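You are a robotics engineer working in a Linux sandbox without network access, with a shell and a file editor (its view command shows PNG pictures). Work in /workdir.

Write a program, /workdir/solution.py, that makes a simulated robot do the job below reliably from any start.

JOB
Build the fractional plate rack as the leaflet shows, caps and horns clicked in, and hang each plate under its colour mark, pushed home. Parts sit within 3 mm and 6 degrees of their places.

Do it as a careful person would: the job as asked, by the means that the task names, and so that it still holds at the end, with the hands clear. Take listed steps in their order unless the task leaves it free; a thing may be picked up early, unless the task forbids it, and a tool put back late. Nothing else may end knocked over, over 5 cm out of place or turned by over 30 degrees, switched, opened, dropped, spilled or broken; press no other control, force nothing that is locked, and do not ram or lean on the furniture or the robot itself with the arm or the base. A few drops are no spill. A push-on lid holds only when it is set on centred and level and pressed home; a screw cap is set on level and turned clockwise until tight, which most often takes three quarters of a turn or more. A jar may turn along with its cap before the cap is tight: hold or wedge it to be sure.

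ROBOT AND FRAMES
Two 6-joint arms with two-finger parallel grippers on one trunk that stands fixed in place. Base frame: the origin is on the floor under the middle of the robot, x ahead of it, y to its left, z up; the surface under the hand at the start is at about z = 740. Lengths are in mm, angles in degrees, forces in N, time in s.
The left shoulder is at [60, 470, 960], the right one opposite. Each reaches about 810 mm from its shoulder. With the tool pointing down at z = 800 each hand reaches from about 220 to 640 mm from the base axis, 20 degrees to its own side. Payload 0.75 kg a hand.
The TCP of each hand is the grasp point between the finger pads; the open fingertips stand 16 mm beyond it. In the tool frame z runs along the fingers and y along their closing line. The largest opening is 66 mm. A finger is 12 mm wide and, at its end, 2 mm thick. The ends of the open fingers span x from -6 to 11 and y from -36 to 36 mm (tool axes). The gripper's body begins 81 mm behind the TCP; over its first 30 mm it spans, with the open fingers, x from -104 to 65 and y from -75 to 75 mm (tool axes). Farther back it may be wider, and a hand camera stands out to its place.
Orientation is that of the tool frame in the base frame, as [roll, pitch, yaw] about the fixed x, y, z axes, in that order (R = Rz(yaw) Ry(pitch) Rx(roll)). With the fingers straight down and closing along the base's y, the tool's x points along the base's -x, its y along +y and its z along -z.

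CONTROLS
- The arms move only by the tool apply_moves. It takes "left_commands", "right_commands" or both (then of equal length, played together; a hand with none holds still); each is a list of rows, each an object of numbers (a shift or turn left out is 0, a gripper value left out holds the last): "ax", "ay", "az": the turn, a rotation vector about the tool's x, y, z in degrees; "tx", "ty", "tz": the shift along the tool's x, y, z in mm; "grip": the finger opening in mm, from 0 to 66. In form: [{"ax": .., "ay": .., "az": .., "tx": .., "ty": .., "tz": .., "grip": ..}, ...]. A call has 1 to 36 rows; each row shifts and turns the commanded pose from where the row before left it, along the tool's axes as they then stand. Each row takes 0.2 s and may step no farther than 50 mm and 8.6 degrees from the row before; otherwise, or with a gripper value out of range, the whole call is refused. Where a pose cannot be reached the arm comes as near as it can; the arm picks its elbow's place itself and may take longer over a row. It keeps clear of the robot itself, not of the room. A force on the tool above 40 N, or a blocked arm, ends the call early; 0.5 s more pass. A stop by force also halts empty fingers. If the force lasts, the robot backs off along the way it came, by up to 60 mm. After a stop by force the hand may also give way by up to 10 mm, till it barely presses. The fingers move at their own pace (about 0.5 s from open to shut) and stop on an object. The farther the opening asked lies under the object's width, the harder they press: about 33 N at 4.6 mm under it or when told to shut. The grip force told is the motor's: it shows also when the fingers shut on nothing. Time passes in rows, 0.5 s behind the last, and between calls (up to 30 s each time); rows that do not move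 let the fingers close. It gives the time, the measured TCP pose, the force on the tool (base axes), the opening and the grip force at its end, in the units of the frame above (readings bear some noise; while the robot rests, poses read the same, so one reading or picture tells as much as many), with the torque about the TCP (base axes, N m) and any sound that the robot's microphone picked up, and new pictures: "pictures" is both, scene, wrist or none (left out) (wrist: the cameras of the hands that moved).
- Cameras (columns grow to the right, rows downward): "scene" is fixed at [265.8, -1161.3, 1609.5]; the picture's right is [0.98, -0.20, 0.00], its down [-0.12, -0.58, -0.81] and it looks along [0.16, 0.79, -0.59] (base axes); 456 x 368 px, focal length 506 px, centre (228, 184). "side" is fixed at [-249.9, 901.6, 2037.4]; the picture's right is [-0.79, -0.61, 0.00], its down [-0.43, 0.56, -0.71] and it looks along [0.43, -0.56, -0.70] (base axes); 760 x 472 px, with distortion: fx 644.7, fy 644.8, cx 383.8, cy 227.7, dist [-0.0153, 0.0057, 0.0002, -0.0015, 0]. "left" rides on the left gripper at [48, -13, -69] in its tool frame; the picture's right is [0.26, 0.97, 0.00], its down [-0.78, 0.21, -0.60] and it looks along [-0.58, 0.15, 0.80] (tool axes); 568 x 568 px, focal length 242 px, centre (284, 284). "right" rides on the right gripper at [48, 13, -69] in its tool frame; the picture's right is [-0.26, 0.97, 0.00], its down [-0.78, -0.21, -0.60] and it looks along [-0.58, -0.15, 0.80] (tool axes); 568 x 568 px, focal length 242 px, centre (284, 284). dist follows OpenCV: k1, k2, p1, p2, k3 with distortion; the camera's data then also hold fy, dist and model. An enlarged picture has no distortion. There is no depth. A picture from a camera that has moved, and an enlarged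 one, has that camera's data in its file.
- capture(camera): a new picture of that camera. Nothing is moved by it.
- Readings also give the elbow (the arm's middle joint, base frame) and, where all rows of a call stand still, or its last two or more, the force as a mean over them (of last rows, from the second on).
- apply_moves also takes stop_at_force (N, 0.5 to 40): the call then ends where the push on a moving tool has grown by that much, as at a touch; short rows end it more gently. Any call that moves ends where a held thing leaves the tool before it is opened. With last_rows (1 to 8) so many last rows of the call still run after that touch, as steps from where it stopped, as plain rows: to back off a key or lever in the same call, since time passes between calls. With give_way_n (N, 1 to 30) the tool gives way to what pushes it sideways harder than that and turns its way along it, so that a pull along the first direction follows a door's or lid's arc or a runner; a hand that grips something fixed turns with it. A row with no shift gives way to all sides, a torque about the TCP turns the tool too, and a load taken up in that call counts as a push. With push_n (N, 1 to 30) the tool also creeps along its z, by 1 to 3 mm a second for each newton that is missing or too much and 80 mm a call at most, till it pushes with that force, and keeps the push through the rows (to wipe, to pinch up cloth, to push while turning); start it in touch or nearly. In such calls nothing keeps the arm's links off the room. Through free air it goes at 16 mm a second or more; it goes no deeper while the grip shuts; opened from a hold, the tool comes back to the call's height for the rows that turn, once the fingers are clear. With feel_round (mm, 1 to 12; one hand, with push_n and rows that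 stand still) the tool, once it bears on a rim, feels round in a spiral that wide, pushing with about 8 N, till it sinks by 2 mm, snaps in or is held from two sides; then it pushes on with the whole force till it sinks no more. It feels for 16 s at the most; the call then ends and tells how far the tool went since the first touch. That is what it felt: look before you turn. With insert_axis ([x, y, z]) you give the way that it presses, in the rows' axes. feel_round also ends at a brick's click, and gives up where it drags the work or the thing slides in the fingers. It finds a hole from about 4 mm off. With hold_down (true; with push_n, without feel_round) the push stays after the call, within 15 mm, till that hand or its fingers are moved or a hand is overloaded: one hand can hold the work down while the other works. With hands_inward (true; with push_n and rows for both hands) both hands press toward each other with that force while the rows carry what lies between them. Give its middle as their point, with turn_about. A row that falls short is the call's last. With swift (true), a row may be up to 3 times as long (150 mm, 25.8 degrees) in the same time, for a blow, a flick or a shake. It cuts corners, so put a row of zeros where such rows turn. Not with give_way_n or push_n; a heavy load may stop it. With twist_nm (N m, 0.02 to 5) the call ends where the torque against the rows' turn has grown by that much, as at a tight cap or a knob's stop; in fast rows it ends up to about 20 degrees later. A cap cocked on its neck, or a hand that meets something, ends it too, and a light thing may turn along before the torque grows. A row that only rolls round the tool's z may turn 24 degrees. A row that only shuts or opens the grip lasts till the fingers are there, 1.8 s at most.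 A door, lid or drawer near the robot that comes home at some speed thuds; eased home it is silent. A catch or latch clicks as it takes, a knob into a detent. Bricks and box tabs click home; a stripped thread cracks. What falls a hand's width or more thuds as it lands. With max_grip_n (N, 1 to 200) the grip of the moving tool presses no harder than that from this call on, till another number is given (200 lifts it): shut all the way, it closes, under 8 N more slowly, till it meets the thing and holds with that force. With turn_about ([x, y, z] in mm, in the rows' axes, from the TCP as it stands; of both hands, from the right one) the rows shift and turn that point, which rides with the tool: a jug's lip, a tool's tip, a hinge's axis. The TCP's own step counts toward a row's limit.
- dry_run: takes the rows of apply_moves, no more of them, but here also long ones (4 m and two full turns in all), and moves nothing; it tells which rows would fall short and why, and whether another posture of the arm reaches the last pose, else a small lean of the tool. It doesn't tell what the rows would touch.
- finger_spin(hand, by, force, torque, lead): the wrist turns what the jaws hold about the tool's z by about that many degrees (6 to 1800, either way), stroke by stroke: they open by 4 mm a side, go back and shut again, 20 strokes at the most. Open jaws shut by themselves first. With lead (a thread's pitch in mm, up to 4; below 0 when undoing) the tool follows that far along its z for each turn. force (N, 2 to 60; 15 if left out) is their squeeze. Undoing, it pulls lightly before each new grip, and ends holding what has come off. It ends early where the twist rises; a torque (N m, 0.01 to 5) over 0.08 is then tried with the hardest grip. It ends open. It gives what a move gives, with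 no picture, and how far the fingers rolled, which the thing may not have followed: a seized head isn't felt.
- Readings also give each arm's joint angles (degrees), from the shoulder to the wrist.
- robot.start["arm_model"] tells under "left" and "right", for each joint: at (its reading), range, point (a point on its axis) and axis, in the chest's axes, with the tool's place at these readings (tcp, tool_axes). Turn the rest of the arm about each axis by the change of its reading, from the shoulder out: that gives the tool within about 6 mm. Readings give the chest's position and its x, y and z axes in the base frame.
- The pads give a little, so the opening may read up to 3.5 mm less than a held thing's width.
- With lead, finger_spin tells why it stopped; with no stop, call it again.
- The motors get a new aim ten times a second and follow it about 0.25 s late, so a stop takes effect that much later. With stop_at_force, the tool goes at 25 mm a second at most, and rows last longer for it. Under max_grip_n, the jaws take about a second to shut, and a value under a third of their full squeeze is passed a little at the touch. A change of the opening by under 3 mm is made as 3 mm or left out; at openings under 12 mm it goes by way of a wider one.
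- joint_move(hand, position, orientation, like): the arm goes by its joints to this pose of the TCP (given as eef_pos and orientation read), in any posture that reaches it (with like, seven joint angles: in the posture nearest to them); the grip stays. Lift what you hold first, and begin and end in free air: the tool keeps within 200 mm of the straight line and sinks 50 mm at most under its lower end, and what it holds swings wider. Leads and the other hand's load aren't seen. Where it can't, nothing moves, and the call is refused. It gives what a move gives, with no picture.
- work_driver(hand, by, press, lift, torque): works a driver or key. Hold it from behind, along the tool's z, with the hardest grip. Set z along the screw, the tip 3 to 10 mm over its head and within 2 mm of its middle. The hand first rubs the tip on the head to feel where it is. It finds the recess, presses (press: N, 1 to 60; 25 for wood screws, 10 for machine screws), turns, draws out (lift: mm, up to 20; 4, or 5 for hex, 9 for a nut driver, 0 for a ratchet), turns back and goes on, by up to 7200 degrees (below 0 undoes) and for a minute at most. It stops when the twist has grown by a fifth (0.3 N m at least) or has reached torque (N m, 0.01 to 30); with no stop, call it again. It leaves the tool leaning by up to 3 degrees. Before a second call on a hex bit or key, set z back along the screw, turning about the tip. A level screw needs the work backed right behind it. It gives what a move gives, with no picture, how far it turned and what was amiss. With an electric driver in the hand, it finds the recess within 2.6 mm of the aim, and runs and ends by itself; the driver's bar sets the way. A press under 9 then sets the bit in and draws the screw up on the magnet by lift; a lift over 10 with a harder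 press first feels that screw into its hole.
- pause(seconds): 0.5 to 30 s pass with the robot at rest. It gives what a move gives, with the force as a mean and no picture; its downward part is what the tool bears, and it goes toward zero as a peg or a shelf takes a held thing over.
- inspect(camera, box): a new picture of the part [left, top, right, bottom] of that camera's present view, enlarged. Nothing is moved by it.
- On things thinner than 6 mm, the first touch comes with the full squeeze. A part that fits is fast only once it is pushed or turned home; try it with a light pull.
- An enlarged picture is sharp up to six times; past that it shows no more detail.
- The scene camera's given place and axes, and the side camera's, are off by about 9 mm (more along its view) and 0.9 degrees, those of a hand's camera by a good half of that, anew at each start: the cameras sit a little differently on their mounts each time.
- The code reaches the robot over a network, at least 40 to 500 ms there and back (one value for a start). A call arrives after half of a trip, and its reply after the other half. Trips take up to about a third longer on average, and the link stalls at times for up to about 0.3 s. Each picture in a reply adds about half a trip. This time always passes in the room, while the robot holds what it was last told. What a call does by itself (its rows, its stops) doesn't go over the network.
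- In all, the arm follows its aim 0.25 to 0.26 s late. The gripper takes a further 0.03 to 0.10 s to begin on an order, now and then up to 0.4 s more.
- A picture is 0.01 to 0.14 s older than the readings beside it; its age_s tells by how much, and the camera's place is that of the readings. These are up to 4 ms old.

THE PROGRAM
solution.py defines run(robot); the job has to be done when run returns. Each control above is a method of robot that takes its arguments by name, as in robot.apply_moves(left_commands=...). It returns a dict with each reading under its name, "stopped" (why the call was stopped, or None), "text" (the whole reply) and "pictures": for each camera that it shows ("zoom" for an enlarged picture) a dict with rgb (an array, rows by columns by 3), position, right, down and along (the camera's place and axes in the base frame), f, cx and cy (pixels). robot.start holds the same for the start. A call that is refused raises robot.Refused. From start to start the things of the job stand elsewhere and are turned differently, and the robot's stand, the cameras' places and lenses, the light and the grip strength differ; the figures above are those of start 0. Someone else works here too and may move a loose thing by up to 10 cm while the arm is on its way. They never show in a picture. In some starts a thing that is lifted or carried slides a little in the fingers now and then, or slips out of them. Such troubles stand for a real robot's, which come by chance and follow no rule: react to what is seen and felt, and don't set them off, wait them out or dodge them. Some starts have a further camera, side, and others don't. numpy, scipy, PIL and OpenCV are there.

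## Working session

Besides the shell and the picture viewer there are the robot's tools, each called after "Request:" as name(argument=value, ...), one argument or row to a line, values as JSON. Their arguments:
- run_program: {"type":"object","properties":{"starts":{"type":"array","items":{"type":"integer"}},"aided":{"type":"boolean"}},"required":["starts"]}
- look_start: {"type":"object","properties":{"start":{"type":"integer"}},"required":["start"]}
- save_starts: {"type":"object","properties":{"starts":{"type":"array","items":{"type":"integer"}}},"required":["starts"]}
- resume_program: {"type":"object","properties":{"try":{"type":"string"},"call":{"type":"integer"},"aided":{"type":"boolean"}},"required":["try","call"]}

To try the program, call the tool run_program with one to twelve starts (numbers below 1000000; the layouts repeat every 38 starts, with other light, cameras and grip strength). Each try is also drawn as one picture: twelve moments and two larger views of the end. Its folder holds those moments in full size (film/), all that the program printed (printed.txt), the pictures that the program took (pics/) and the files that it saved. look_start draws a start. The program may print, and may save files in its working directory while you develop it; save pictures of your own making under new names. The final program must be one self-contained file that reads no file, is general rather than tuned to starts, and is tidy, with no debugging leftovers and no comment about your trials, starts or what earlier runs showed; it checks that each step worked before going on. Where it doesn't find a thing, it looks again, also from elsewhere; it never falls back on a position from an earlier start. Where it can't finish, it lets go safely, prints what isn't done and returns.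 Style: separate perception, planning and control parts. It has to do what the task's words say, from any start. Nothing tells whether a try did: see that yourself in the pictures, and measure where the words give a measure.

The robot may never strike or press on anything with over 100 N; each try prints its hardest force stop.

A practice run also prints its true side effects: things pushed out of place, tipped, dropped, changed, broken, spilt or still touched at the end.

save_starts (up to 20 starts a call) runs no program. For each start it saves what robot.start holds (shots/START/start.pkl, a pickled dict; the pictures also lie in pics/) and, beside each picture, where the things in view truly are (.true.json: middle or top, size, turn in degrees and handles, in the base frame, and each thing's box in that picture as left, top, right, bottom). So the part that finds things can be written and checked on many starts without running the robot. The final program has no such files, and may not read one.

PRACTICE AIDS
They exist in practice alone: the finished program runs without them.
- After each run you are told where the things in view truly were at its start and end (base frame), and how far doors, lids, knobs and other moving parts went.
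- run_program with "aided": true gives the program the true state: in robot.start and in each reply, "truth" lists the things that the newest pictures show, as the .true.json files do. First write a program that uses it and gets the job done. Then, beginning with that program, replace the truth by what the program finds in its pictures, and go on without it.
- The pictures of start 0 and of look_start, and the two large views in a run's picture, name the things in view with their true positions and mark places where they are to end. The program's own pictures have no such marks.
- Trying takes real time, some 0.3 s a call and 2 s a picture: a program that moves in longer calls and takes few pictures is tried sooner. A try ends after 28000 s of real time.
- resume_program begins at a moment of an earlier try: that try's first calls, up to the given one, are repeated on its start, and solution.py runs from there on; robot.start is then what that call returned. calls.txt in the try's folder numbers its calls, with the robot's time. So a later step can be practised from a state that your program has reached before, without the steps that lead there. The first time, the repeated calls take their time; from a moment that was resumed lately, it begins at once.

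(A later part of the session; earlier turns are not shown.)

```bash
cd /workdir && cat parts/70_handling.py parts/50_control.py
```

```text
# ======================================================================================
# Handling: the two arms at work, guided by the cameras
# ======================================================================================

class Worker:
    """Picks parts up, passes them on, lines them up, puts them down and presses them."""

    HOLD_DOWN, NUDGES, LIGHT_TOUCH = 18.0, (6, 8), 18.0
    LOOKOUTS = ((330, 260), (330, 450), (480, 330), (300, 160))

    def __init__(self, robot):
        self.link = Link(robot)
        self.arms = {side: Arm(self.link, side) for side in SHOULDERS}
        self.arms['left'].twin, self.arms['right'].twin = self.arms['right'], self.arms['left']
        self.sight = Sight(self.link, self.arms)
        self.scene = self.planner = None

    def holder(self, part):
        return next((arm for arm in self.arms.values() if arm.held is part), None)

    @staticmethod
    def rest_posture(arm, x=330.0, y=450.0):
        return backward(arm.side, pointing([x, y * np.sign(SHOULDERS[arm.side][1]), 1010], leaning((EY, -10)), EY))

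    def survey(self):
        """Finds the kit, first from one pair of lookouts and then from others."""
        for lookout in self.LOOKOUTS:
            for arm in self.arms.values():
                arm.follow([arm.q, self.rest_posture(arm, *lookout)], grip=66)
                if arm.eye is arm.mount:
                    self.sight.find_eye(arm)
            if self.sight.find_kit():
                self.scene, self.planner = self.sight.scene, Planner(self.sight.scene, self.arms)
                return
        raise Trouble('the kit is nowhere to be seen')

    def stand_back(self, *lookout):
        """Takes both hands, open, to their rest or to a pair of lookouts; the lower one goes first."""
        for arm in sorted(self.arms.values(), key=lambda arm: arm.tool[2, 3]):
            goal = self.rest_posture(arm, *lookout)
            if abs(goal - arm.q).max() > 3 * DEG:
                self.travel(arm, goal, 66)

    def find(self, part, guesses=()):
        """Looks for a part where it may well be and then all over the table, from one lookout after the other.

        If it is nowhere plainly seen, the best sighting is taken that has least often proved false.
        """
        fits = []
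        for lookout in (None, *self.LOOKOUTS):
            if lookout:
                self.stand_back(*lookout)
            fits += self.sight.search(part, guesses)
            if fits and fits[-1].plain:
                break
        if not fits:
            raise Trouble(f'the {part.kind} is nowhere to be seen')
        part.pose = max(fits, key=lambda fit: (
            fit.plain, -sum(np.linalg.norm(fit.pose[:3, 3] - place) < 8 for place in part.missed), fit.merit)).pose

    def travel(self, arm, goal, grip=None, onward=()):
        """Goes to a posture by a free route; an empty other hand makes way for that and for the onward poses."""
        other = arm.twin
        corners = self.planner.route(arm, goal, grip, other if other.held else None)
        postures = [q for q in (*sampled(corners, 8 * DEG), *map(arm.calibration.joints, onward)) if q is not None]
        if not other.held and arms_gap(arm, postures, other, other.q) < Planner.ARMS_GAP:
            other.follow(self.planner.route(other, self.rest_posture(other)))
        arm.follow(corners, grip=grip)

    def travel_to(self, arm, tool, grip=None, onward=()):
        goal = arm.calibration.joints(tool)
        if goal is None:
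            raise Trouble(f'the {arm.side} arm cannot reach there')
        self.travel(arm, goal, grip, onward)

    def watch(self, arm, part, where, onward=()):
        """Has the other hand's camera watch a part in some pose; gives that camera's name, or None if it cannot."""
        other, skin = arm.twin, SKINS[part.kind]
        postures = [q for q in (arm.q, *map(arm.calibration.joints, onward)) if q is not None]
        goal = self.planner.lookout(other, apply(where, skin[::len(skin) // 25]), arm, postures,
                                    (330, 390) if part.kind == 'panel' else (240, 300, 360))
        if goal is None:
            return None
        if abs(goal - other.q).max() > DEG or other.opening < 60:
            other.follow(self.planner.route(other, goal, 66, arm), grip=66)
        return other.side

    def views_of(self, part, arm, watcher):
        """A part as the hand's own camera sees it, and enlarged as the watching one does."""
        return [self.sight.look(arm.side)] + ([self.sight.close_up(watcher, part)] if watcher else [])

    def grasp(self, part, plan):
        """Closes a hand on a part, looking at it afresh from two distances before the fingers go round it."""
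        arm, grasp, tool = plan.arm, plan.grasp, plan.tools[0]
        relative, opening, part.firm = inverse(part.pose) @ tool, min(grasp.width + APPROACH_PLAY, 66), False
        self.travel_to(arm, backed(tool, grasp.depth + STANDOFF), opening, [tool])
        for shift, turn, back in ((4, 5, grasp.depth + 2), (1.5, 2, 0)):
            prior = spread([shift, shift, shift if self.holder(part) else 1],
                           [1, 2, turn / 3 if part.kind == 'panel' else turn])
            if not self.sight.locate(part, [part.pose], [self.sight.look(arm.side)], prior):
                part.missed.append(part.position)
                arm.line(backed(tool, grasp.depth + STANDOFF))
                raise Missing(f'the {part.kind} is no longer where it was')
            part.pose = most_alike(part.kind, part.pose, tool @ inverse(relative))
            arm.settle(backed(part.pose @ relative, back), tool[:3, 2], 1.6 if back == 0 else 2.5)
        if grasp.shallow:
            arm.line(backed(part.pose @ relative, -1.5), pace=0.2, touching=True)
        arm.grip(0)
        if not grasp.width - 3.5 < arm.opening < grasp.width + 2.5:
            part.missed.append(part.position)
            arm.mishaps.append(arm.tool)
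            arm.grip(opening)
            arm.line(backed(arm.tool, grasp.depth + STANDOFF))
            raise Missing(f'the fingers did not close on the {part.kind}')
        shut = grasp.shut or grasp
        part.pose = arm.tool @ inverse(shut.tool) @ grasp.tool @ inverse(arm.tool) @ part.pose
        arm.take(part, shut)

    def pick_up(self, part, plan):
        self.grasp(part, plan)
        plan.arm.line(shifted(plan.arm.tool, -place_of(part).way_in))

    def measure_load(self, arm, watcher):
        """Finds how the part lies in the hand: about as it lay before, or else swung round the fingertips."""
        part, views = arm.held, self.views_of(arm.held, arm, watcher)
        part.pose, tip = arm.tool @ pinched(part.kind, arm.grasp, arm.hold), apply(arm.tool, TIP)
        prior = spread([2.5, 0.25, 2.5], [2.5, 5, 2], arm.tool[:3, :3])
        swung = [motion(np.r_[0, 0, 0, turn * DEG * arm.tool[:3, 1]], tip) @ part.pose for turn in range(-75, 76, 25)]
        if not (self.sight.locate(part, [part.pose], views, prior, tip)
                or self.sight.locate(part, swung, views, 7 * prior, tip)):
            raise Trouble(f'the {part.kind} is not to be seen in the hand')
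        arm.hold = inverse(arm.tool) @ part.pose

    @staticmethod
    def tool_for(arm, goal):
        """The pose of the tool that puts its load at a goal."""
        return most_alike(arm.held.kind, goal, arm.held.pose) @ inverse(arm.hold)

    def line_up(self, arm, watcher, goal, direction, points, tolerance):
        """Brings some points of the load, by sight and along a direction, to where they lie in a goal pose."""
        planned = arm.hold
        for _ in range(3):
            self.measure_load(arm, watcher)
            if has_slid(arm.held.kind, arm.hold, planned):
                raise Trouble(f'the {arm.held.kind} has slid in the fingers')
            tool, in_hand = self.tool_for(arm, goal), apply(arm.hold, points)
            if arm.miss(tool, direction, in_hand) < 10:
                break
            arm.line(shifted(tool, -arm.RUN_UP * direction))
        arm.settle(tool, direction, tolerance, in_hand)

    def carry(self, plan, place):
        """Carries the load to where its way in begins; gives the camera that watches there."""
        arm, tool = plan.arm, plan.tools[-1]
        self.travel_to(arm, shifted(tool, -place.way_in), onward=[tool])
        return self.watch(arm, arm.held, shifted(place.pose, -place.way_in / 2), [tool])

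    def let_go(self, arm):
        arm.release(min(arm.grasp.width + RELEASE_PLAY, 66))
        arm.line(backed(arm.tool, arm.grasp.depth + STANDOFF))

    def hand_over(self, giver, place):
        """Passes the load to the other hand, so that that one can bring it to a Place."""
        part, taker = giver.held, giver.twin
        offer, plan = self.planner.handover(giver, taker, place)
        taken = inverse(offer @ giver.hold) @ plan.tools[0]
        self.travel_to(giver, offer)
        self.measure_load(giver, None)
        self.grasp(part, plan._replace(tools=[part.pose @ taken]))
        self.let_go(giver)

    def _set_down(self, plan, place):
        arm, part, watcher = plan.arm, plan.arm.held, self.carry(plan, place)
        self.line_up(arm, watcher, shifted(place.pose, -0.3 * place.way_in), -EZ, np.zeros((1, 3)), 1.5)
        arm.line(self.tool_for(arm, place.pose), pace=0.2, touching=True)
        self.let_go(arm)
        part.pose = most_alike(part.kind, place.pose, part.pose)

    def put_down(self, arm, onward):
        """Sets the load on the table, so that it can be taken anew to a Place."""
        place, plan = self.planner.stopover(arm.held, onward, partial(self.planner.placing, arm))
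        if place is None:
            raise Trouble(f'the {arm.held.kind} cannot be brought to its place')
        self._set_down(plan, place)

    def put_back(self, arm, origin):
        """Lets go of the load where it came from, or else on a free spot of the table."""
        for place in (Place(origin, -LIFTS[arm.held.kind] * EZ, seat=False), *self.planner.stops(arm.held)):
            plan = self.planner.placing(arm, place)
            if plan.arm:
                return self._set_down(plan, place)
        raise Trouble(f'the {arm.held.kind} cannot be put down')

    def _touch(self, plan, way_in):
        """Brings shut fingertips along their way in to where a plan has them press; gives where they came from."""
        (arm, tool), direction = plan, unit(way_in)
        start = shifted(tool, -way_in)
        self.travel_to(arm, shifted(start, -15 * direction), 0, [tool])
        self.sight.look(arm.side)
        arm.settle(start, direction, 1.5)
        arm.line(shifted(tool, direction), pace=0.25, touching=True, stop_at_force=self.LIGHT_TOUCH)
        return shifted(start, -15 * direction)

    def press(self, part, seat, tools, way_in):
        """Pushes a part into its seat with shut fingertips, in the best of some poses; gives the arm."""
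        plan = self.planner.press(part, seat, tools, way_in)[1]
        if plan is None:
            raise Trouble(f'neither hand can press the {part.kind}')
        arm, start = plan[0], self._touch(plan, way_in)
        arm.push(apply(arm.tool, TIP), unit(way_in), self.NUDGES)
        part.pose = seat
        arm.line(start)
        return arm

    @contextmanager
    def holding_down(self, busy, spots):
        """Has the other hand press down meanwhile, on the best of some spots given for each of some bodies."""
        plan = min((self.planner.press(body, body.pose, touches(each, -EZ, 70), -15 * EZ, busy)
                    for body, each in spots.items()), key=lambda pair: pair[0])[1]
        if plan is None:
            yield None
            return
        arm, start = plan[0], self._touch(plan, -15 * EZ)
        steady = partial(arm.exert, TIP, -self.HOLD_DOWN * EZ)
        steady()
        try:
            yield steady
        finally:
            arm.exert(TIP, np.zeros(3))
            arm.line(start)


# ======================================================================================
# Control: moving one arm and its fingers
# ======================================================================================

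class Trouble(Exception):
    """A step has not gone as planned."""


class Missing(Trouble):
    """A part is not where it was thought to be."""


class Link:
    """The robot's controls, and the clicks that its replies have told of."""

    def __init__(self, robot):
        self.robot, self.start, self.heard = robot, robot.start, Counter()

    def call(self, control, **arguments):
        try:
            reply = getattr(self.robot, control)(**arguments)
        except self.robot.Refused as refusal:
            raise Trouble(f'a call was refused: {refusal}') from refusal
        self.heard.update(re.findall('snap|pop', ' '.join(re.findall('heard: .*', reply['text']))))
        return reply


class Arm:
    """One arm.  Poses given to it and by it are true poses of the tool in the base frame."""

    ROW_SHIFT, ROW_TURN, MOST_ROWS = 38.0, 7 * DEG, 36
    RUN_UP, MOST_LAG, MOST_GIVE, LASTING, WAIST_TORQUE = 7.0, 19.0, 7.0, 8.0, 9400.0

    def __init__(self, link, side):
        self.link, self.side = link, side
        self._read(link.start)
        self.mount = inverse(forward(side, self.q)) @ given_camera(link.start['pictures'][side])
        self.eye = self.mount
        self.calibration, self.drive = Calibration(side), Drive(side, self.q)
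        self.held = self.hold = self.grasp = self.twin = None
        self.mishaps = []

    def _read(self, reply):
        axes = Rotation.from_euler('xyz', reply[f'{self.side}_orientation'], degrees=True).as_matrix()
        self.q = backward(self.side, pose(reply[f'{self.side}_eef_pos'], axes), reached=True)
        self.opening, self.force = reply[f'{self.side}_grip_width'], np.array(reply[f'{self.side}_wrist_force'])
        self.reply = reply

    def _call(self, rows, **options):
        """Plays rows; false if the call was stopped, which makes both arms' commands the measured poses."""
        before, reply = self.q, self.link.call('apply_moves', **{f'{self.side}_commands': rows}, **options)
        for arm in (self, self.twin):
            arm._read(reply)
            if reply['stopped']:
                arm.drive.restart(arm.q, 3.0)
        self.calibration.travelled(abs(self.q - before).sum())
        for arm in (self, self.twin):
            arm._mind_load()
        return not reply['stopped']

    def _mind_load(self):
        part = self.held
        if part:
            part.pose = self.tool @ self.hold
            if self.opening < self.grasp.width / 2 or f'({self.side} hand): the held thing left' in self.reply['text']:
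                self.forget()
                self.line(backed(self.tool, 30))
                raise Missing(f'the {part.kind} has slipped from the fingers')

    @property
    def tool(self):
        return self.calibration.tool(self.q)

    @property
    def hand(self):
        return Body('hand', hand_solids(max(self.opening, 0.0)), self.tool)

    def recalibrate(self, camera, covariance):
        self.calibration.learn(self.q, self.eye, camera, covariance)
        if self.held:
            self.held.pose = self.tool @ self.hold

    def _straight(self, start, goal):
        """The joint path along a straight line."""
        way = difference(goal, start)
        count = int(np.linalg.norm(way[:3]) / 10 + np.linalg.norm(way[3:]) / (4 * DEG)) + 1
        path = [self.calibration.joints(moved(start, way * k / count)) for k in range(count + 1)]
        if any(q is None for q in path) or abs(np.diff(path, axis=0)).max() > 40 * DEG:
            raise Trouble(f'the {self.side} arm cannot follow the line')
        return path

    def _timed(self, corners, pace):
        """A joint path cut into rows, eased in and out."""
        dense = sampled(corners)
        tools = [forward(self.side, q) for q in dense]
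        steps = np.array([difference(b, a) for a, b in zip(tools, tools[1:])])
        length = np.r_[0, np.cumsum(1e-6 + np.maximum.reduce([
            np.linalg.norm(steps[:, :3], axis=1) / self.ROW_SHIFT, np.linalg.norm(steps[:, 3:], axis=1) / self.ROW_TURN,
            abs(np.diff(dense, axis=0)).max(1) / (1.5 * self.ROW_TURN)]))] / pace
        speed = np.ones(int(length[-1] + 2.5))
        speed[0], speed[-2:] = 0.5, (0.5, 0.2)
        times = np.cumsum(speed) * length[-1] / speed.sum()
        return np.array([np.interp(times, length, angles) for angles in dense.T]).T

    def _play(self, path, grip=None, **options):
        """Takes the joints along a path that is cut into rows; false if that was stopped.

        The fingers close as it begins, or open as it ends.
        """
        rows = self.drive.moving(np.vstack([self.q, path]))
        if grip is not None:
            rows[0 if grip < self.opening else max(len(rows) - 3, 0)]['grip'] = grip
        return all(self._call(rows[first:first + self.MOST_ROWS], **options)
                   for first in range(0, len(rows), self.MOST_ROWS))

    def follow(self, *legs, pace=1.0, touching=False, **options):
        """Goes along joint paths, and back the same way if it is stopped or held up.

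        `touching` says that the hand or its load may end on something.
        """
        start, path = self.q, np.vstack([self._timed(leg, pace) for leg in legs])
        arrived = self._play(path, **options) or 'stop_at_force' in options
        if arrived and not touching:
            arrived = np.linalg.norm(difference(self.tool, self.calibration.tool(path[-1]))[:3]) < self.MOST_LAG
        if not arrived:
            self.mishaps += [] if touching else [self.tool]
            passed = path[:np.linalg.norm(path - self.q, axis=1).argmin()]
            self._play(self._timed([self.q, *passed[::-1], start], pace))
        if not touching and 'out of reach' not in self.reply['text']:
            self.drive.learn(self.q)
        if not arrived:
            raise Trouble(f'the {self.side} arm has met something')

    def line(self, *goals, pace=0.5, **options):
        legs = [self._straight(start, goal) for start, goal in zip([self.tool, *goals], goals)]
        self.follow(*legs, pace=pace, **options)

    def miss(self, goal, direction, points=(TIP,)):
        """The farthest that any of some points of the tool's frame lies from its goal, mainly across a direction."""
        gaps = apply(goal, points) - apply(self.tool, points)
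        return np.linalg.norm(gaps - 0.6 * np.outer(gaps @ direction, direction), axis=1).max()

    def settle(self, goal, direction, tolerance, points=(TIP,), tries=4):
        """Comes up to a pose in free air along a direction, so that the joints' play is taken up for going on."""
        for _ in range(tries):
            behind = (goal[:3, 3] - self.tool[:3, 3]) @ direction
            self.line(*([shifted(goal, -self.RUN_UP * direction)] if behind < self.RUN_UP else []), goal)
            if self.miss(goal, direction, points) < tolerance:
                break

    def grip(self, opening):
        self._call([{'grip': opening}])

    def exert(self, point, *forces):
        """Has the tool, held up where it is, exert some forces in turn at one of its points; the last one stays."""
        if np.any(forces) or self.drive.pressed.any():
            self._call([row for force in forces for row in self.drive.pressing(self.q, point, force)])

    def _bearable(self, point, force):
        """A force at a point, with as much added sideways as keeps its torque within what the waist can give."""
        lever = point - SHOULDERS[self.side]
        torque = np.cross(lever, force)[2]
        return force - EY * (torque - np.clip(torque, -self.WAIST_TORQUE, self.WAIST_TORQUE)) / lever[0]

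    def push(self, point, direction, forces, steady=None, downward=0.0):
        """Presses on a point with one force after the other, till something snaps or gives way.

        Each is eased within its call, since the robot gives up a command that stays far from its joints.
        `steady` is called to take up the other hand's part in this again after a stop.
        """
        start, point, snaps = self.tool, apply(inverse(self.tool), point), self.link.heard['snap']
        for force in forces:
            if steady and self.reply['stopped']:
                steady()
            full = self._bearable(apply(start, point), force * direction - downward * EZ)
            self.exert(point, full, full, full, min(force, self.LASTING) * direction - downward * EZ)
            given = np.linalg.norm(apply(self.tool, point) - apply(start, point))
            if self.link.heard['snap'] > snaps or given > self.MOST_GIVE:
                break
        self.exert(point, np.zeros(3))

    def take(self, part, grasp):
        self.held, self.hold, self.grasp = part, inverse(self.tool) @ part.pose, grasp
        self.drive.bear((apply(self.hold, part.solids[0].centre), WEIGHTS[part.kind] * EZ))

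    def forget(self):
        self.held = None
        self.drive.bear(None)

    def release(self, opening):
        self.forget()
        self.grip(opening)
```

```bash
cd /workdir && cat parts/80_job.py
```

```text
# ======================================================================================
# The job: the leaflet's steps
# ======================================================================================

class Step:
    """One part to be brought to its seat.  The subclasses say where that is and how the part goes in.

    `inserted`: the part sits in its guides.  `short`: it has yet to be pushed home there.
    """

    kind, clicks, shoves = None, False, False
    NEAR, TILT = 1.8, 4 * DEG
    SHORTFALLS, PLAY = (0, 5, 10), (2, 3)

    def __init__(self, worker, name):
        self.worker, self.name = worker, name
        self.part = self.origin = self.arm = None
        self.inserted = self.short = False
        self.snaps = np.inf

    @property
    def done(self):
        return bool(self.part and self.part.built)

    @property
    def clicked(self):
        return self.clicks and self.worker.link.heard['snap'] > self.snaps

    @property
    def frame(self):
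        return self.worker.scene.base.pose

    def direction(self, axis):
        return self.frame[:3, :3] @ axis

    def own_seat(self):
        """The seat, turned as the part lies."""
        return most_alike(self.kind, self.seat, self.part.pose)

    def offset(self):
        """How far the part lies from its seat, along the rack's axes, and by how much it is turned."""
        way = difference(self.part.pose, self.own_seat())
        return way[:3] @ self.frame[:3, :3], np.linalg.norm(way[3:])

    def spares(self):
        return [part for part in self.worker.scene.parts if part.kind == self.kind and not part.built]

    def fetch(self):
        """Gets a fitting part into a hand that can put it in; gives the plan for that."""
        worker = self.worker
        for _ in range(3):
            if not (self.part and worker.holder(self.part)):
                self.part, plan = worker.planner.picking(self.spares(), self.place)
                self.origin = self.part.pose
                worker.pick_up(self.part, plan)
            arm = worker.holder(self.part)
            plan = worker.planner.placing(arm, self.place)
            if plan.arm:
                return plan
            (worker.put_down if self.kind == 'cap' else worker.hand_over)(arm, self.place)
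        raise Trouble(f'the {self.kind} cannot be brought to its place')

    def put_in(self):
        """Fetches the part and inserts it; one that has not gone in is drawn back, one that has clicked never is."""
        worker, plan = self.worker, self.fetch()
        self.arm, watcher = plan.arm, worker.carry(plan, self.place)
        self.snaps = worker.link.heard['snap']
        try:
            self.insert(self.arm, watcher)
        except Trouble:
            if not self.clicked:
                self.back_out()
                raise
        self.inserted, self.short = True, self.kind in RINGS
        if self.arm.held:
            worker.let_go(self.arm)

    def back_out(self):
        place, arm = self.place, self.arm
        if arm.held:
            out, start = -unit(place.way_in), place.pose[:3, 3] - place.way_in
            arm.line(shifted(arm.tool, max((start - self.part.position) @ out, 0) * out))

    def attempt(self):
        """Goes on with the step from where it stands, and looks whether the part is then in its seat."""
        if not self.inserted:
            self.put_in()
        if self.short:
            self.arm, self.short = self.press(), False
        self.check()

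    def check(self):
        worker, part = self.worker, self.part
        watcher = worker.watch(self.arm, part, self.seat)
        if self.shoves:
            worker.sight.follow_rack()
        part.pose = self.own_seat()
        if not worker.sight.locate(part, self.nearly_seated(), worker.views_of(part, self.arm, watcher),
                                   spread(*self.PLAY)):
            raise Missing(f'the {self.kind} is not to be seen in its place')
        if self.is_seated():
            part.pose, part.built, part.firm = self.own_seat(), True, True
        elif self.clicks:
            raise Missing(f'the {self.kind} is not in its seat')
        self.short = not part.built

    def is_seated(self):
        shift, turn = self.offset()
        return np.linalg.norm(shift) < self.NEAR and turn < self.TILT

    def nearly_seated(self):
        return [shifted(self.own_seat(), -back * unit(self.place.way_in)) for back in self.SHORTFALLS]

    def recover(self):
        """Finds out where the rack and the part are after a trouble."""
        worker, part = self.worker, self.part
        worker.sight.follow_rack()
        if not part:
            for spare in self.spares():
                worker.find(spare)
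        elif not worker.holder(part):
            worker.find(part, [guess for guess in (self.origin, *self.nearly_seated())
                               if np.linalg.norm(guess[:2, 3] - part.position[:2]) < 50])
            self.inserted = self.arm is not None and self.is_inserted()
            self.short = self.inserted and not self.clicks

    def is_inserted(self):
        if self.clicks:
            return self.clicked and self.is_seated()
        (shift, turn), inward = self.offset(), unit(self.place.way_in) @ self.frame[:3, :3]
        return (np.linalg.norm(np.cross(shift, inward)) < 5 and -shift @ inward < self.SHORTFALLS[-1] + 2
                and turn < 25 * DEG)

    def lead(self, arm, *poses):
        """Leads the held part slowly through some poses, in which it may touch the rack."""
        arm.line(*(self.worker.tool_for(arm, goal) for goal in poses), pace=0.2, touching=True)


class PanelStep(Step):
    """The panel slides down between the posts."""

    kind = 'panel'
    CORNERS = np.array([(0, s * PANEL_HALF, 0) for s in SIDES])
    NEAR, SHORTFALLS = 2.5, (0, 5, 10, 25, 40)

    @property
    def seat(self):
        return self.frame @ pose([0, 0, BASE_TOP])

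    @property
    def place(self):
        return Place(self.seat, -(POST_TOP - BASE_TOP + 16) * EZ)

    def insert(self, arm, watcher):
        """One corner goes in first and finds its post's web, which leaves all the play for the other."""
        end = np.sign(SHOULDERS[arm.side][1])

        def slanted(first, second, gap):
            tilt = rot(EX * end * (first - second) / (2 * PANEL_HALF))
            return self.frame @ pose([0, end * (1 - gap), POST_TOP + (first + second) / 2], tilt)

        self.worker.line_up(arm, watcher, slanted(5, 20, 4), -EZ, self.CORNERS, 1.3)
        self.lead(arm, slanted(-6, 9, 4), slanted(-6, 9, -0.5))
        self.lead(arm, slanted(-7, 3, -0.5))
        self.lead(arm, slanted(-12, -6, -0.5), slanted(-22, -22, 0.5))
        self.worker.measure_load(arm, watcher)
        if apply(arm.held.pose, self.CORNERS)[:, 2].max() > TABLE_Z + POST_TOP - 8:
            raise Trouble('the panel has caught on a post')
        self.lead(arm, shifted(self.seat, -2 * EZ))

    def press(self):
        top = apply(self.seat, PANEL_HEIGHT * EZ)
        way_in = -(self.offset()[0][2] + 15) * EZ
        return self.worker.press(self.part, self.seat, touches([(0, top)], -EZ, 140), way_in)


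class ClickStep(Step):
    """A part that clicks in.  It is pushed by the hand that holds it, since fingertips would dig into it."""

    clicks = True

    def push_again(self):
        """Takes hold of the part in its seat and pushes it, in case it has come loose there."""
        worker, part = self.worker, self.part
        plan = worker.planner.transfer(part, [self.place._replace(pose=part.pose, taking=True)])
        if plan.arm:
            worker.grasp(part, plan)
            try:
                self.push_home(plan.arm)
            finally:
                worker.let_go(plan.arm)


class CapStep(ClickStep):
    """A cap goes astride a post and clicks."""

    kind = 'cap'
    FEET = np.array([(s * 12.5, 0, CAP_TOP - CAP_HEIGHT) for s in SIDES])
    NEAR, TILT, FORCES = 3.0, 8 * DEG, (20, 24, 28)

    def __init__(self, worker, name, y):
        super().__init__(worker, name)
        self.y = y

    @property
    def seat(self):
        return self.frame @ pose([0, self.y, POST_TOP + 1])

    @property
    def place(self):
        return Place(self.seat, -28 * EZ)

    def spares(self):
        """Caps lie anywhere on the table, so one may have yet to be found."""
        if not super().spares():
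            cap = Part('cap', np.eye(4))
            self.worker.find(cap)
            self.worker.scene.parts.append(cap)
        return super().spares()

    def slanted(self, tilt, gap, height):
        """The pose that has the near leg's foot some way before the post and above its top."""
        foot = pose([-POST_HALF - gap, self.y, POST_TOP + height], rot(-tilt * DEG * EY))
        return self.frame @ foot @ pose(-self.FEET[0])

    def insert(self, arm, watcher):
        """The near leg goes down first and finds the post, which leaves all the play for the far one."""
        self.worker.line_up(arm, watcher, self.slanted(18, 3.5, 4), -EZ, self.FEET, 1.5)
        self.lead(arm, self.slanted(18, 3.5, -4.5), self.slanted(18, -1.5, -4.5))
        self.lead(arm, self.slanted(8, -1.5, -5.5), self.slanted(0, 1, -8))
        for force in self.FORCES:
            self.worker.measure_load(arm, watcher)
            if self.offset()[0][2] > 6:
                raise Trouble('the cap has caught on the post')
            self.centre(arm)
            arm.push(self.part.position, -EZ, [force])
            if self.clicked:
                return
        raise Trouble('the cap has not clicked in')

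    def push_home(self, arm):
        arm.push(self.part.position, -EZ, self.FORCES)

    def centre(self, arm):
        """Sets the cap down on the middle of the post, since nothing guides it along the panel."""
        aim = shifted(self.seat, -0.5 * EZ)
        for _ in range(5):
            self.lead(arm, shifted(aim, 4 * EZ), aim)
            aside = self.offset()[0][1]
            if abs(aside) < 0.8:
                return
            aim = shifted(aim, self.direction(-0.5 * aside * EY))


class HornStep(ClickStep):
    """A horn's peg goes into a hole of the panel and clicks, while the other hand keeps the rack from sliding."""

    kind, shoves = 'horn', True
    ENDS = np.array([(-HORN_LENGTH / 4, 0, 0), (HORN_LENGTH / 2 + PEG_LENGTH, 0, 0)])
    NEAR, TILT, FORCES = 3.0, 6 * DEG, (17, 21, 25, 29, 33)
    WIDEST, DOWNWARD = 475.0, 3.5
    PECKS = ((1, 0), (3.5, 0), (1, 2.5), (1, -2.5), (-2, 0))

    def __init__(self, worker, name, mark):
        super().__init__(worker, name)
        self.y = MARKS[mark]

    @property
    def seat(self):
        return self.frame @ pose([PANEL_FACE - HORN_LENGTH / 2, self.y, BASE_TOP + HOLE_HEIGHT])

    @property
    def place(self):
        """An arm's waist can only push the horn home if that lies not too far to its side."""
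        sides = [side for side, shoulder in SHOULDERS.items() if abs(self.seat[1, 3] - shoulder[1]) < self.WIDEST]
        return Place(self.seat, self.direction((PEG_LENGTH + 16) * EX), sides=sides)

    def spots(self):
        """Where the rack can be held down: best near the horn and on the panel, which might else lift a cap."""
        def row(x, z, reach, cost):
            return [(cost + abs(y - 1.6 * self.y) / 25, apply(self.frame, [x, y, z])) for y in range(-reach, reach + 1, 30)]

        scene = self.worker.scene
        return {scene.base: row(-68, BASE_TOP, 180, 6), scene.panel: row(0, BASE_TOP + PANEL_HEIGHT, 135, 0)}

    def before_hole(self, arm, gap, aside, up):
        """The pose that has the peg's tip some way before the panel, toward the arm's side, and up."""
        return shifted(self.seat, self.direction([-PEG_LENGTH - gap, aside * np.sign(SHOULDERS[arm.side][1]), up]))

    def insert(self, arm, watcher):
        self.worker.line_up(arm, watcher, self.before_hole(arm, 4, *self.PECKS[0]), self.direction(EX), self.ENDS, 1.2)
        self.push_home(arm, self.feel_in)
        if not self.clicked:
            raise Trouble('the horn has not clicked in')

    def push_home(self, arm, lead_in=None):
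        with self.worker.holding_down(arm, self.spots()) as steady:
            if lead_in:
                lead_in(arm)
            arm.push(apply(self.part.pose, HORN_LENGTH / 2 * EX), self.direction(EX), self.FORCES, steady, self.DOWNWARD)

    def feel_in(self, arm):
        """Leads the peg into its hole; where it bears on the rim, tries again a little to each side.

        An arm that is held up gives way from its own side, so it is on that side that the rim guides the peg in.
        """
        inward, ends = self.direction(EX), apply(arm.hold, self.ENDS)
        for peck in self.PECKS:
            start = self.worker.tool_for(arm, self.before_hole(arm, 4, *peck))
            if arm.miss(start, inward, ends) > 1.5:
                arm.settle(start, inward, 1.2, ends)
            self.lead(arm, self.before_hole(arm, -3, *peck), self.seat)
            if self.offset()[0][0] > 4 - PEG_LENGTH:
                return
        raise Trouble('the horn has caught on its way in')


class RingStep(Step):
    """A bumper or a plate is hung on a horn, in front of what hangs there, and pushed home."""

    SHORTFALLS = (-4, 0, 4, 9, 14, 20, 26, 32, 38)
    PLAY = ([2, 0.8, 0.8], [0.1, 1.5, 2])

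    def __init__(self, worker, name, kind, mark, stack):
        super().__init__(worker, name)
        self.kind, self.ring, self.y = kind, RINGS[kind], MARKS[mark]
        self.free, self.presses = HORN_LENGTH - stack, 0
        self.hung = min(self.ring.thickness + 8, self.free - 13)

    def on_horn(self, past, above=0.0):
        """The pose that has the ring's far face some way past the horn's nose."""
        return self.frame @ pose([PANEL_FACE - HORN_LENGTH + past - self.ring.thickness / 2, self.y,
                                  BASE_TOP + HOLE_HEIGHT + above])

    def past(self):
        return self.free + self.offset()[0][0]

    @property
    def seat(self):
        return self.on_horn(self.free, HORN_RADIUS - self.ring.bore)

    @property
    def place(self):
        return Place(self.on_horn(self.hung), self.direction((self.hung + 12) * EX))

    def insert(self, arm, watcher):
        """The ring goes on by short stages, so that it presses but lightly if it catches."""
        self.worker.line_up(arm, watcher, self.threading(arm, -4), self.direction(EX), np.zeros((1, 3)), 1.2)
        for past in np.r_[np.linspace(4, self.hung + 1, 3), self.hung + 5]:
            self.lead(arm, self.threading(arm, past))
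            if self.past() > self.hung - 2:
                self.lead(arm, self.on_horn(self.past(), HORN_RADIUS - self.ring.bore))
                return
            if self.past() < past - 7:
                break
        raise Trouble(f'the {self.kind} has caught on the horn')

    def threading(self, arm, past):
        """The pose some way on the horn in which the ring slides best.

        It keeps the fingertips off the horn.  The ring is also held toward the arm's side and up,
        since friction then bends the arm so as to ease it; on the other side it would lock.
        """
        tips = apply(arm.tool, np.linspace(*FINGER[:2], 5)) - self.part.position
        axis = self.part.pose[:3, 0]
        inmost = min(tips - np.outer(tips @ axis, axis), key=np.linalg.norm)
        easing = np.interp(past, [0, 12], [1.3, 3.0]) * unit([0, np.sign(SHOULDERS[arm.side][1]), 0.5])
        return shifted(self.on_horn(past), easing + unit(inmost) * max(self.ring.bore - np.linalg.norm(inmost), 0) / 2)

    def is_seated(self):
        """The cameras may see a ring a little short of its seat, so this counts less the oftener it was pressed."""
        (deep, _, _), turn = self.offset()
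        return deep > -self.NEAR * np.clip(self.presses, 1, 3) and turn < self.TILT

    def press(self):
        self.presses += 1
        way_in = self.direction((self.free - self.past() + 10) * EX)
        face = self.on_horn(self.free - self.ring.thickness / 2)
        return self.worker.press(self.part, self.own_seat(), touches_along_horn(face), way_in)


class Job:
    """The leaflet's steps in their order."""

    TRIES = 8

    def __init__(self, worker):
        self.worker = worker
        self.steps = [PanelStep(worker, 'the panel')]
        self.steps += [CapStep(worker, f'the {side} cap', y) for side, y in (('left', POST_Y), ('right', -POST_Y))]
        self.outermost = self.steps[1:]
        self.steps += [HornStep(worker, f'the horn under the {mark} mark', mark)
                       for mark in ('white', 'orange', 'teal')]
        self.steps += [RingStep(worker, f'the bumper under the {mark} mark', 'bumper', mark, 0) for mark in MARKS]
        for mark, count in (('orange', 4), ('teal', 4), ('white', 2)):
            self.steps += [RingStep(worker, f'{mark} plate {k + 1}', mark, mark,
                                    RINGS['bumper'].thickness + k * RINGS[mark].thickness) for k in range(count)]
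            self.outermost.append(self.steps[-1])

    def prepare(self):
        """Finds the kit, the panel, the leaflet, and those of the caps that are in view."""
        worker = self.worker
        worker.survey()
        worker.find(worker.scene.panel)
        worker.sight.find_leaflet()
        for _ in range(2):
            fits = worker.sight.search(Part('cap', np.eye(4)))
            worker.scene.parts += [Part('cap', fit.pose) for fit in fits if fit.plain]

    def do(self, step, troubled=False):
        for _ in range(self.TRIES):
            try:
                if troubled:
                    step.recover()
                    troubled = False
                step.attempt()
                if step.done:
                    return
            except (Trouble, ValueError) as trouble:
                print(f'{step.name}: {trouble}')
                troubled = True
        raise Trouble(f'{step.name} could not be put in')

    def review(self, steps):
        """Looks whether the parts of some finished steps are still in their seats, and puts back those that are not."""
        for step in steps:
            step.part.built = step.part.firm = False
            step.arm = self.worker.arms['right' if step.seat[1, 3] > 0 else 'left']
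            self.do(step)

    def refasten(self, near):
        """If a part has been heard to pop out, pushes one after the other, the likeliest first, till one clicks."""
        heard, steps = self.worker.link.heard, [step for step in self.steps if step.clicks and step.done]
        steps.sort(key=lambda step: (step.kind != 'cap', np.linalg.norm(step.seat[:3, 3] - near)))
        if heard['snap'] - heard['pop'] < len(steps):
            for step in steps:
                if heard['snap'] - heard['pop'] < len(steps):
                    with suppress(Trouble):
                        step.push_again()
            self.review(steps)
        heard['pop'] = heard['snap'] - len(steps)

    def build(self):
        for step in self.steps:
            if not step.done:
                self.do(step)
                self.refasten(step.seat[:3, 3])
        self.review(self.outermost)

    def leave(self):
        """Puts down what is still in a hand, and takes the hands clear of the rack."""
        worker = self.worker
        for step in self.steps:
            for _ in range(3):
                if step.part and worker.holder(step.part):
                    with suppress(Trouble):
                        worker.put_back(worker.holder(step.part), step.origin)
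        if worker.planner and not any(arm.held for arm in worker.arms.values()):
            with suppress(Trouble):
                worker.stand_back()


def run(robot):
    job = Job(Worker(robot))
    try:
        job.prepare()
        job.build()
    except Trouble as trouble:
        print(f'Stopped: {trouble}.')
    job.leave()
    undone = [step.name for step in job.steps if not step.done]
    print('Not done: ' + ', '.join(undone) + '.' if undone else 'The rack is built and every plate hangs in its place.')
```

```bash
cd /workdir && cat parts/35_sight.py && cat dev/sm && dev/sm 40 6 | tail -20; ls
```

```text
# ======================================================================================
# Perception: taking pictures, and keeping the scene and the cameras' poses up to date
# ======================================================================================

def resting_poses(kind):
    """The ways in which a part can lie on the table, at the table's origin."""
    def lying(height, turn, sweep):
        return [pose(height * EZ, rot(yaw * DEG * EZ) @ rot(turn * DEG)) for yaw in range(0, sweep, 30)]

    if kind == 'cap':
        return (lying(CAP_HEIGHT - CAP_TOP, 0 * EX, 180) + lying(10.5, 90 * EX, 360)
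                + lying(CAP_TOP, 180 * EX, 180) + lying(15.1, 90 * EY, 360))
    if kind == 'horn':
        return lying(HORN_RADIUS, 0 * EX, 360) + lying(HORN_LENGTH / 2, -90 * EY, 30)
    if kind in RINGS:
        return lying(RINGS[kind].thickness / 2, 90 * EY, 30)
    return []


def tumbled_poses(kind):
    """Poses of a round part about its middle, so many that any other is near one of them."""
    return [pose(rotation=rot(yaw * EZ) @ rot(tilt * DEG * EY)) for tilt in range(-90 if kind == 'horn' else 0, 91, 30)
            for yaw in np.linspace(0, 2 * np.pi, int(11 * np.cos(tilt * DEG)) + 1, endpoint=False)]


def patches(kind):
    """The (height, bore, radius) of the patches of colour that a part makes when it lies, stands or leans."""
    if kind in RINGS:
        radius, bore, thickness = RINGS[kind][:3]
        return [(thickness / 2, bore, radius), (32, 0, radius), (55, 0, radius)]
    return [(24, 0, 22), (50, 0, 22)] if kind == 'horn' else [(9, 0, 12)]


def lookalikes(scene, part):
    """The known bodies that might be taken for a part by their colour."""
    vivid = part.kind in ('orange', 'teal')
    return [body for body in scene.bodies(part) if body in scene.bystanders or (body in scene.parts and not vivid)
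            or any(looks_like(solid.colour, part.solids[0].colour) for solid in body.solids)]


def panel_poses(frame):
    """The ways in which the panel can stand or lean in and about its holder, for a kit whose frame is given."""
    def standing(x, y, tilt):
        return frame @ pose([x, y, -PANEL_FACE * abs(np.sin(tilt * DEG))], rot(tilt * DEG * EY))

    return ([frame @ pose(PANEL_PACKED)] + [standing(x, y, 0) for x in range(45, 200, 22) for y in (-60, 0, 60)]
            + [standing(x, 0, tilt) for x in range(50, 170, 30) for tilt in (-55, -40, -20, 20, 40, 55, 70, 90)])


class Sight:
    """The cameras.  Every picture from a hand also improves the calibration of its arm."""

    def __init__(self, link, arms):
        self.link, self.arms, self.scene = link, arms, None
        self.lenses = {name: Lens(data) for name, data in link.start['pictures'].items()}
        self.fixed = {name: given_camera(data) for name, data in link.start['pictures'].items() if name not in arms}

    def camera(self, name):
        return self.fixed[name] if name in self.fixed else self.arms[name].tool @ self.arms[name].eye

    def _picture(self, name, around):
        """A new picture; enlarged around some points if these are given."""
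        if around is None:
            data = self.link.call('capture', camera=name)['pictures'][name]
        else:
            lens = self.lenses[name]
            pixels = np.clip(lens.project(self.camera(name), around), 0, lens.size)
            half = np.clip(np.ptp(pixels, axis=0).max() / 2, lens.size.min() / 12, lens.size.min() / 2)
            middle = np.clip((pixels.min(0) + pixels.max(0)) / 2, half, lens.size - half)
            box = [int(v) for v in (*(middle - half), *(middle + half))]
            data = self.link.call('inspect', camera=name, box=box)['pictures']['zoom']
        if name in self.arms:
            self.arms[name].q = backward(name, given_camera(data) @ inverse(self.arms[name].mount), reached=True)
        return Picture(data)

    def _view(self, name, pictures):
        camera, arm = self.camera(name), self.arms.get(name)
        doubt = arm.calibration.doubt(arm.q, arm.eye) if arm else spread([6, 6, 10], 0.7, camera[:3, :3])
        return View(camera, pictures, [arm.hand for arm in self.arms.values()], doubt)

    def _take_bearings(self, name, view, unsure=()):
        """Corrects a camera's pose by the landmarks that it sees; false if they do not fit."""
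        landmarks = [body for body in self.scene.landmarks() if body not in unsure]
        fit = Fit([view], landmarks, view.camera[:3, 3], view.doubt, self.scene.bodies(*landmarks))
        if fit.good and name in self.arms:
            self.arms[name].recalibrate(inverse(fit.motion) @ view.camera, fit.covariance)
        elif fit.good:
            self.fixed[name] = inverse(fit.motion) @ view.camera
        return fit.good or fit.support < 40

    def look(self, name, around=None, unsure=()):
        """A new view; no bearings are taken from the bodies whose places are unsure."""
        pictures = [self._picture(name, around)]
        if name in self.arms and not self._take_bearings(name, self._view(name, pictures), unsure):
            self.arms[name].calibration.distrust()
            self._take_bearings(name, self._view(name, pictures), unsure)
        return self._view(name, pictures)

    def close_up(self, name, part):
        return self.look(name, cube(apply(part.pose, part.solids[0].centre), 2 * part.solids[0].radius + 90))

    def follow_rack(self):
        """Finds out whether the rack has slid on the table, and where to; false if it is not made out."""
        rack, frame = self.scene.rack(), self.scene.base.pose
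        views = [self.look(name, unsure=rack) for name in self.arms]
        for shift, turn in ((5, 1.5), (25, 6)):
            twist, sureness, quality = slide_of(views, rack, frame, spread([shift, shift, 0], [0, 0, turn]),
                                                self.scene.bodies(*rack))
            if quality > 0.55:
                for body in rack * int(sureness > 3):
                    body.pose = motion(twist, frame[:3, 3]) @ body.pose
                return True
        return False

    def find_eye(self, arm):
        """Finds where a hand's camera truly sits, from its own fingers."""
        pictures = [self._picture(arm.side, None), self._picture(arm.side, apply(arm.tool, cube(TIP - 10 * EZ, 40)))]
        fingers = Body('hand', hand_solids(arm.opening), np.eye(4))
        prior = spread([4, 4, 5], 0.25, arm.mount[:3, :3])
        guesses = [arm.mount @ pose(shift) for shift in (*np.outer((0, -14, 14), EZ), *cube(np.zeros(3), 12))]
        fit = best_of(Fit([View(guess, pictures)], [fingers], guess[:3, 3], prior) for guess in guesses)
        if fit.good:
            arm.eye = inverse(fit.motion) @ fit.views[0].camera

    def find_kit(self):
        """Finds the kit anywhere on the table; false if it is not in view."""
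        views = {name: self._view(name, [self._picture(name, None)]) for name in self.lenses}
        for guess in kit_guesses(list(views.values())):
            frame, quality = match_kit(list(views.values()), guess)
            if quality > 0.55:
                self.scene = Scene(frame)
                for name, view in views.items():
                    self._take_bearings(name, view)
                return True
        return False

    def find_leaflet(self):
        """Finds the leaflet behind the kit, so that the hands can keep clear of it."""
        leaflet = Body('leaflet', leaflet_solids(), self.scene.frame)
        guesses = [self.scene.frame @ pose([x, y, 0], rot(yaw * DEG * EZ))
                   for x, y, yaw in product((165, 215), range(-150, 151, 60), (-5, 7))]
        if self.locate(leaflet, guesses, list(self.overview().values()), spread([20, 25, 0.5], [0.1, 0.1, 4])):
            self.scene.bystanders.append(leaflet)

    def _match(self, part, guesses, views, prior, pivot=None):
        """The best fit of a part from some guesses; one that has slid onto another such part is no good."""
        others = self.scene.bodies(part)
        fits = [Fit(views, [part.at(guess)], guess[:3, 3] if pivot is None else pivot, prior, others)
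                for guess in guesses]
        for fit, other in product(fits, others):
            fit.good &= other.kind != part.kind or np.linalg.norm(other.position - fit.pose[:3, 3]) > 2.4
        return best_of(fits)

    def locate(self, part, guesses, views, prior, pivot=None):
        """Updates a part's pose from the best of some guesses; false if none fits."""
        fit = self._match(part, guesses, views, prior, pivot)
        if fit.good:
            part.pose = fit.pose
        return fit.good

    def overview(self):
        return {name: self.look(name) for name in self.lenses}

    def _sightings(self, part, guesses):
        """Fits of a part at some guesses and then where its colour shows most, at rest there or any way round."""
        solid, shapes = part.solids[0], patches(part.kind)
        if guesses:
            close = [self.look(name, cube(apply(guesses[0], solid.centre), 2 * solid.radius + 100)) for name in self.arms]
            yield self._match(part, guesses, close, spread(4, 5))
        views = self.overview()
        if part.kind == 'panel':
            yield self._match(part, panel_poses(self.scene.frame), list(views.values()), spread([8, 20, 1], [0.5, 5, 4]))
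            return
        places = np.vstack([(SEARCH_GRID + height * EZ).reshape(-1, 3) for height, _, _ in shapes])
        evidence = np.array([blots(view, solid.colour, shapes, lookalikes(self.scene, part)).ravel()
                             for view in views.values()])
        evidence *= apply(inverse(self.scene.frame), places)[:, 1] < Scene.LEFT_END
        for k in peaks(places, evidence.sum(0), 1.5 * solid.radius, 5):
            if evidence[:, k].sum() < 0.02:
                return
            names = [list(views)[index] for index in np.argsort(-evidence[:, k])[:2]]
            close = [self.look(name, cube(places[k], 2 * solid.radius + 75)) for name in names]
            guesses = [on_table(*places[k, :2], 0) @ rest for rest in resting_poses(part.kind)]
            yield self._match(part, guesses, close, spread([8, 8, 1], [1, 1, 15]))
            if part.kind in ROUND:
                guesses = [shifted(turned, places[k]) for turned in tumbled_poses(part.kind)]
                yield self._match(part, guesses, close, spread(12, 15))

    def search(self, part, guesses=()):
        """Looks for a part till it is plainly seen; gives that fit, or else all that may be true."""
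        fits = []
        for fit in self._sightings(part, guesses):
            if fit.good and (part.kind == 'panel' or self.scene.has_room(part.at(fit.pose))):
                if fit.plain:
                    return [fit]
                fits.append(fit)
        return fits
#!/bin/bash
# sm RUN [start]: one line for each drop or trouble
dev/lg $1 0 9000 $2 | grep -E 'DROP|search [a-z]+ \[|^[a-zA-Z]|grasp|TEXT|REVIEW|AGAIN' | grep -vE 'heard: (thud|snap)$' | sed -E 's/ q\[.*//; s/ row [0-9]+ of [0-9]+//; s/^[a-z0-9 ]+: /!/; s/ has slipped from the fingers/ slip/; s/; the commanded.*//; s/grasp ([a-z]+) ([0-9.]+) ([lr])[a-z]+ w/g\3\2w/; s/search [a-z]+ /s/; s/, /,/g' | cut -c1-${3:-90} | tr '\n' ';' | sed 's/### /\n/g' | cut -c1-${4:-420}
echo
240 gr0.6w8.0;246 
DROP bumper after 28;!the bumper slip;252 s[(0.79,373,[-75,-392,39])];252 gr0.6w8.0;289 gr0.2w8.0;295 
DROP bumper after 66;!the bumper slip;307 s[(0.88,543,[-104,-229,4])];307 gr0.2w8.0;342 gr9.6w10.399999999999999;349 
DROP bumper after 29;!the bumper slip;355 s[(0.92,643,[-110,-225,5])];355 gr4.3w10.399999999999999;365 gl2.3w8.0;401 gl0.1w4.0;407 
DROP orange after 99;!the orange slip;419 s[(0.82,578,[-48,270,45])];419 gl0.4w4.0;451 gl0.5w4.0;457 
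DROP orange after 45;!the orange slip;467 s[(0.61,500,[-40,385,49])];471 s[(0.84,308,[-39,385,47])];471 gl0.5w4.0;502 gl0.6w4.0;509 
DROP orange after 45;!the orange slip;519 s[(0.61,500,[-40,386,48])];523 s[(0.82,308,[-39,386,47])];523 gl0.9w4.0;553 gl6.4w18.8;560 
DROP orange after 98;!the orange slip;572 s[(0.83,293,[-99,247,25])];572 gl3.4w18.8;!the fingers did not close on the orange;585 s[(0.76,678,[-101,237,22])];585 gl3.6w18.8;595 gr1.0w4.0;629 gl0.5w6.0;635 
DROP teal after 81;!the teal slip;647 s[(0.75,656,[-2,254,45])];647 gl0.5w6.0;680 gl0.6w6.0;686 
DROP teal after 99;!the teal slip;698 s[(0.78,812,[-20,374,72])];698 gl0.6w6.0;730 gl4.4w22.8;737 
DROP teal after 81;!the teal slip;751 s[(0.69,408,[-15,229,43])];766 s[(0.65,547,[-14,229,43])];778 s[(0.69,429,[-14,230,42])];788 s[(0.71,459,[-13,228,43])];788 gl2.2w6.0;828 gl5.3w22.8;835 
DROP teal after 63;!the teal slip;841 s[(0.84,158,[-19,362,71])];841 gl5.0w22.8;852 gr4.9w6.0;884 gl2.6w10.0;890 
DROP white after 45;!the white slip;896 s[(0.74,208,[33,265,54])];896 gl2.7w10.0;932 gl4.7w10.0;938 
DROP white after 45;!the white slip;952 s[(0.63,297,[-88,-132,43])];962 s[(0.82,680,[0,466,52])];962 gl9.3w10.0;!there is no free way for the left arm;!there is no free way for the left arm;!there is no free way for the left arm;!there is no free way for the left arm;!there is no free way for the left arm;!there is no free way for the left arm;!there is no free way for the left arm;Stopped white plate 2 could not be 

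core.py
dev
parts
parts_v1
parts_v2
parts_v3
parts_v4
parts_v5
pics
py
runs
shots
solution.py
start0
tmp
```

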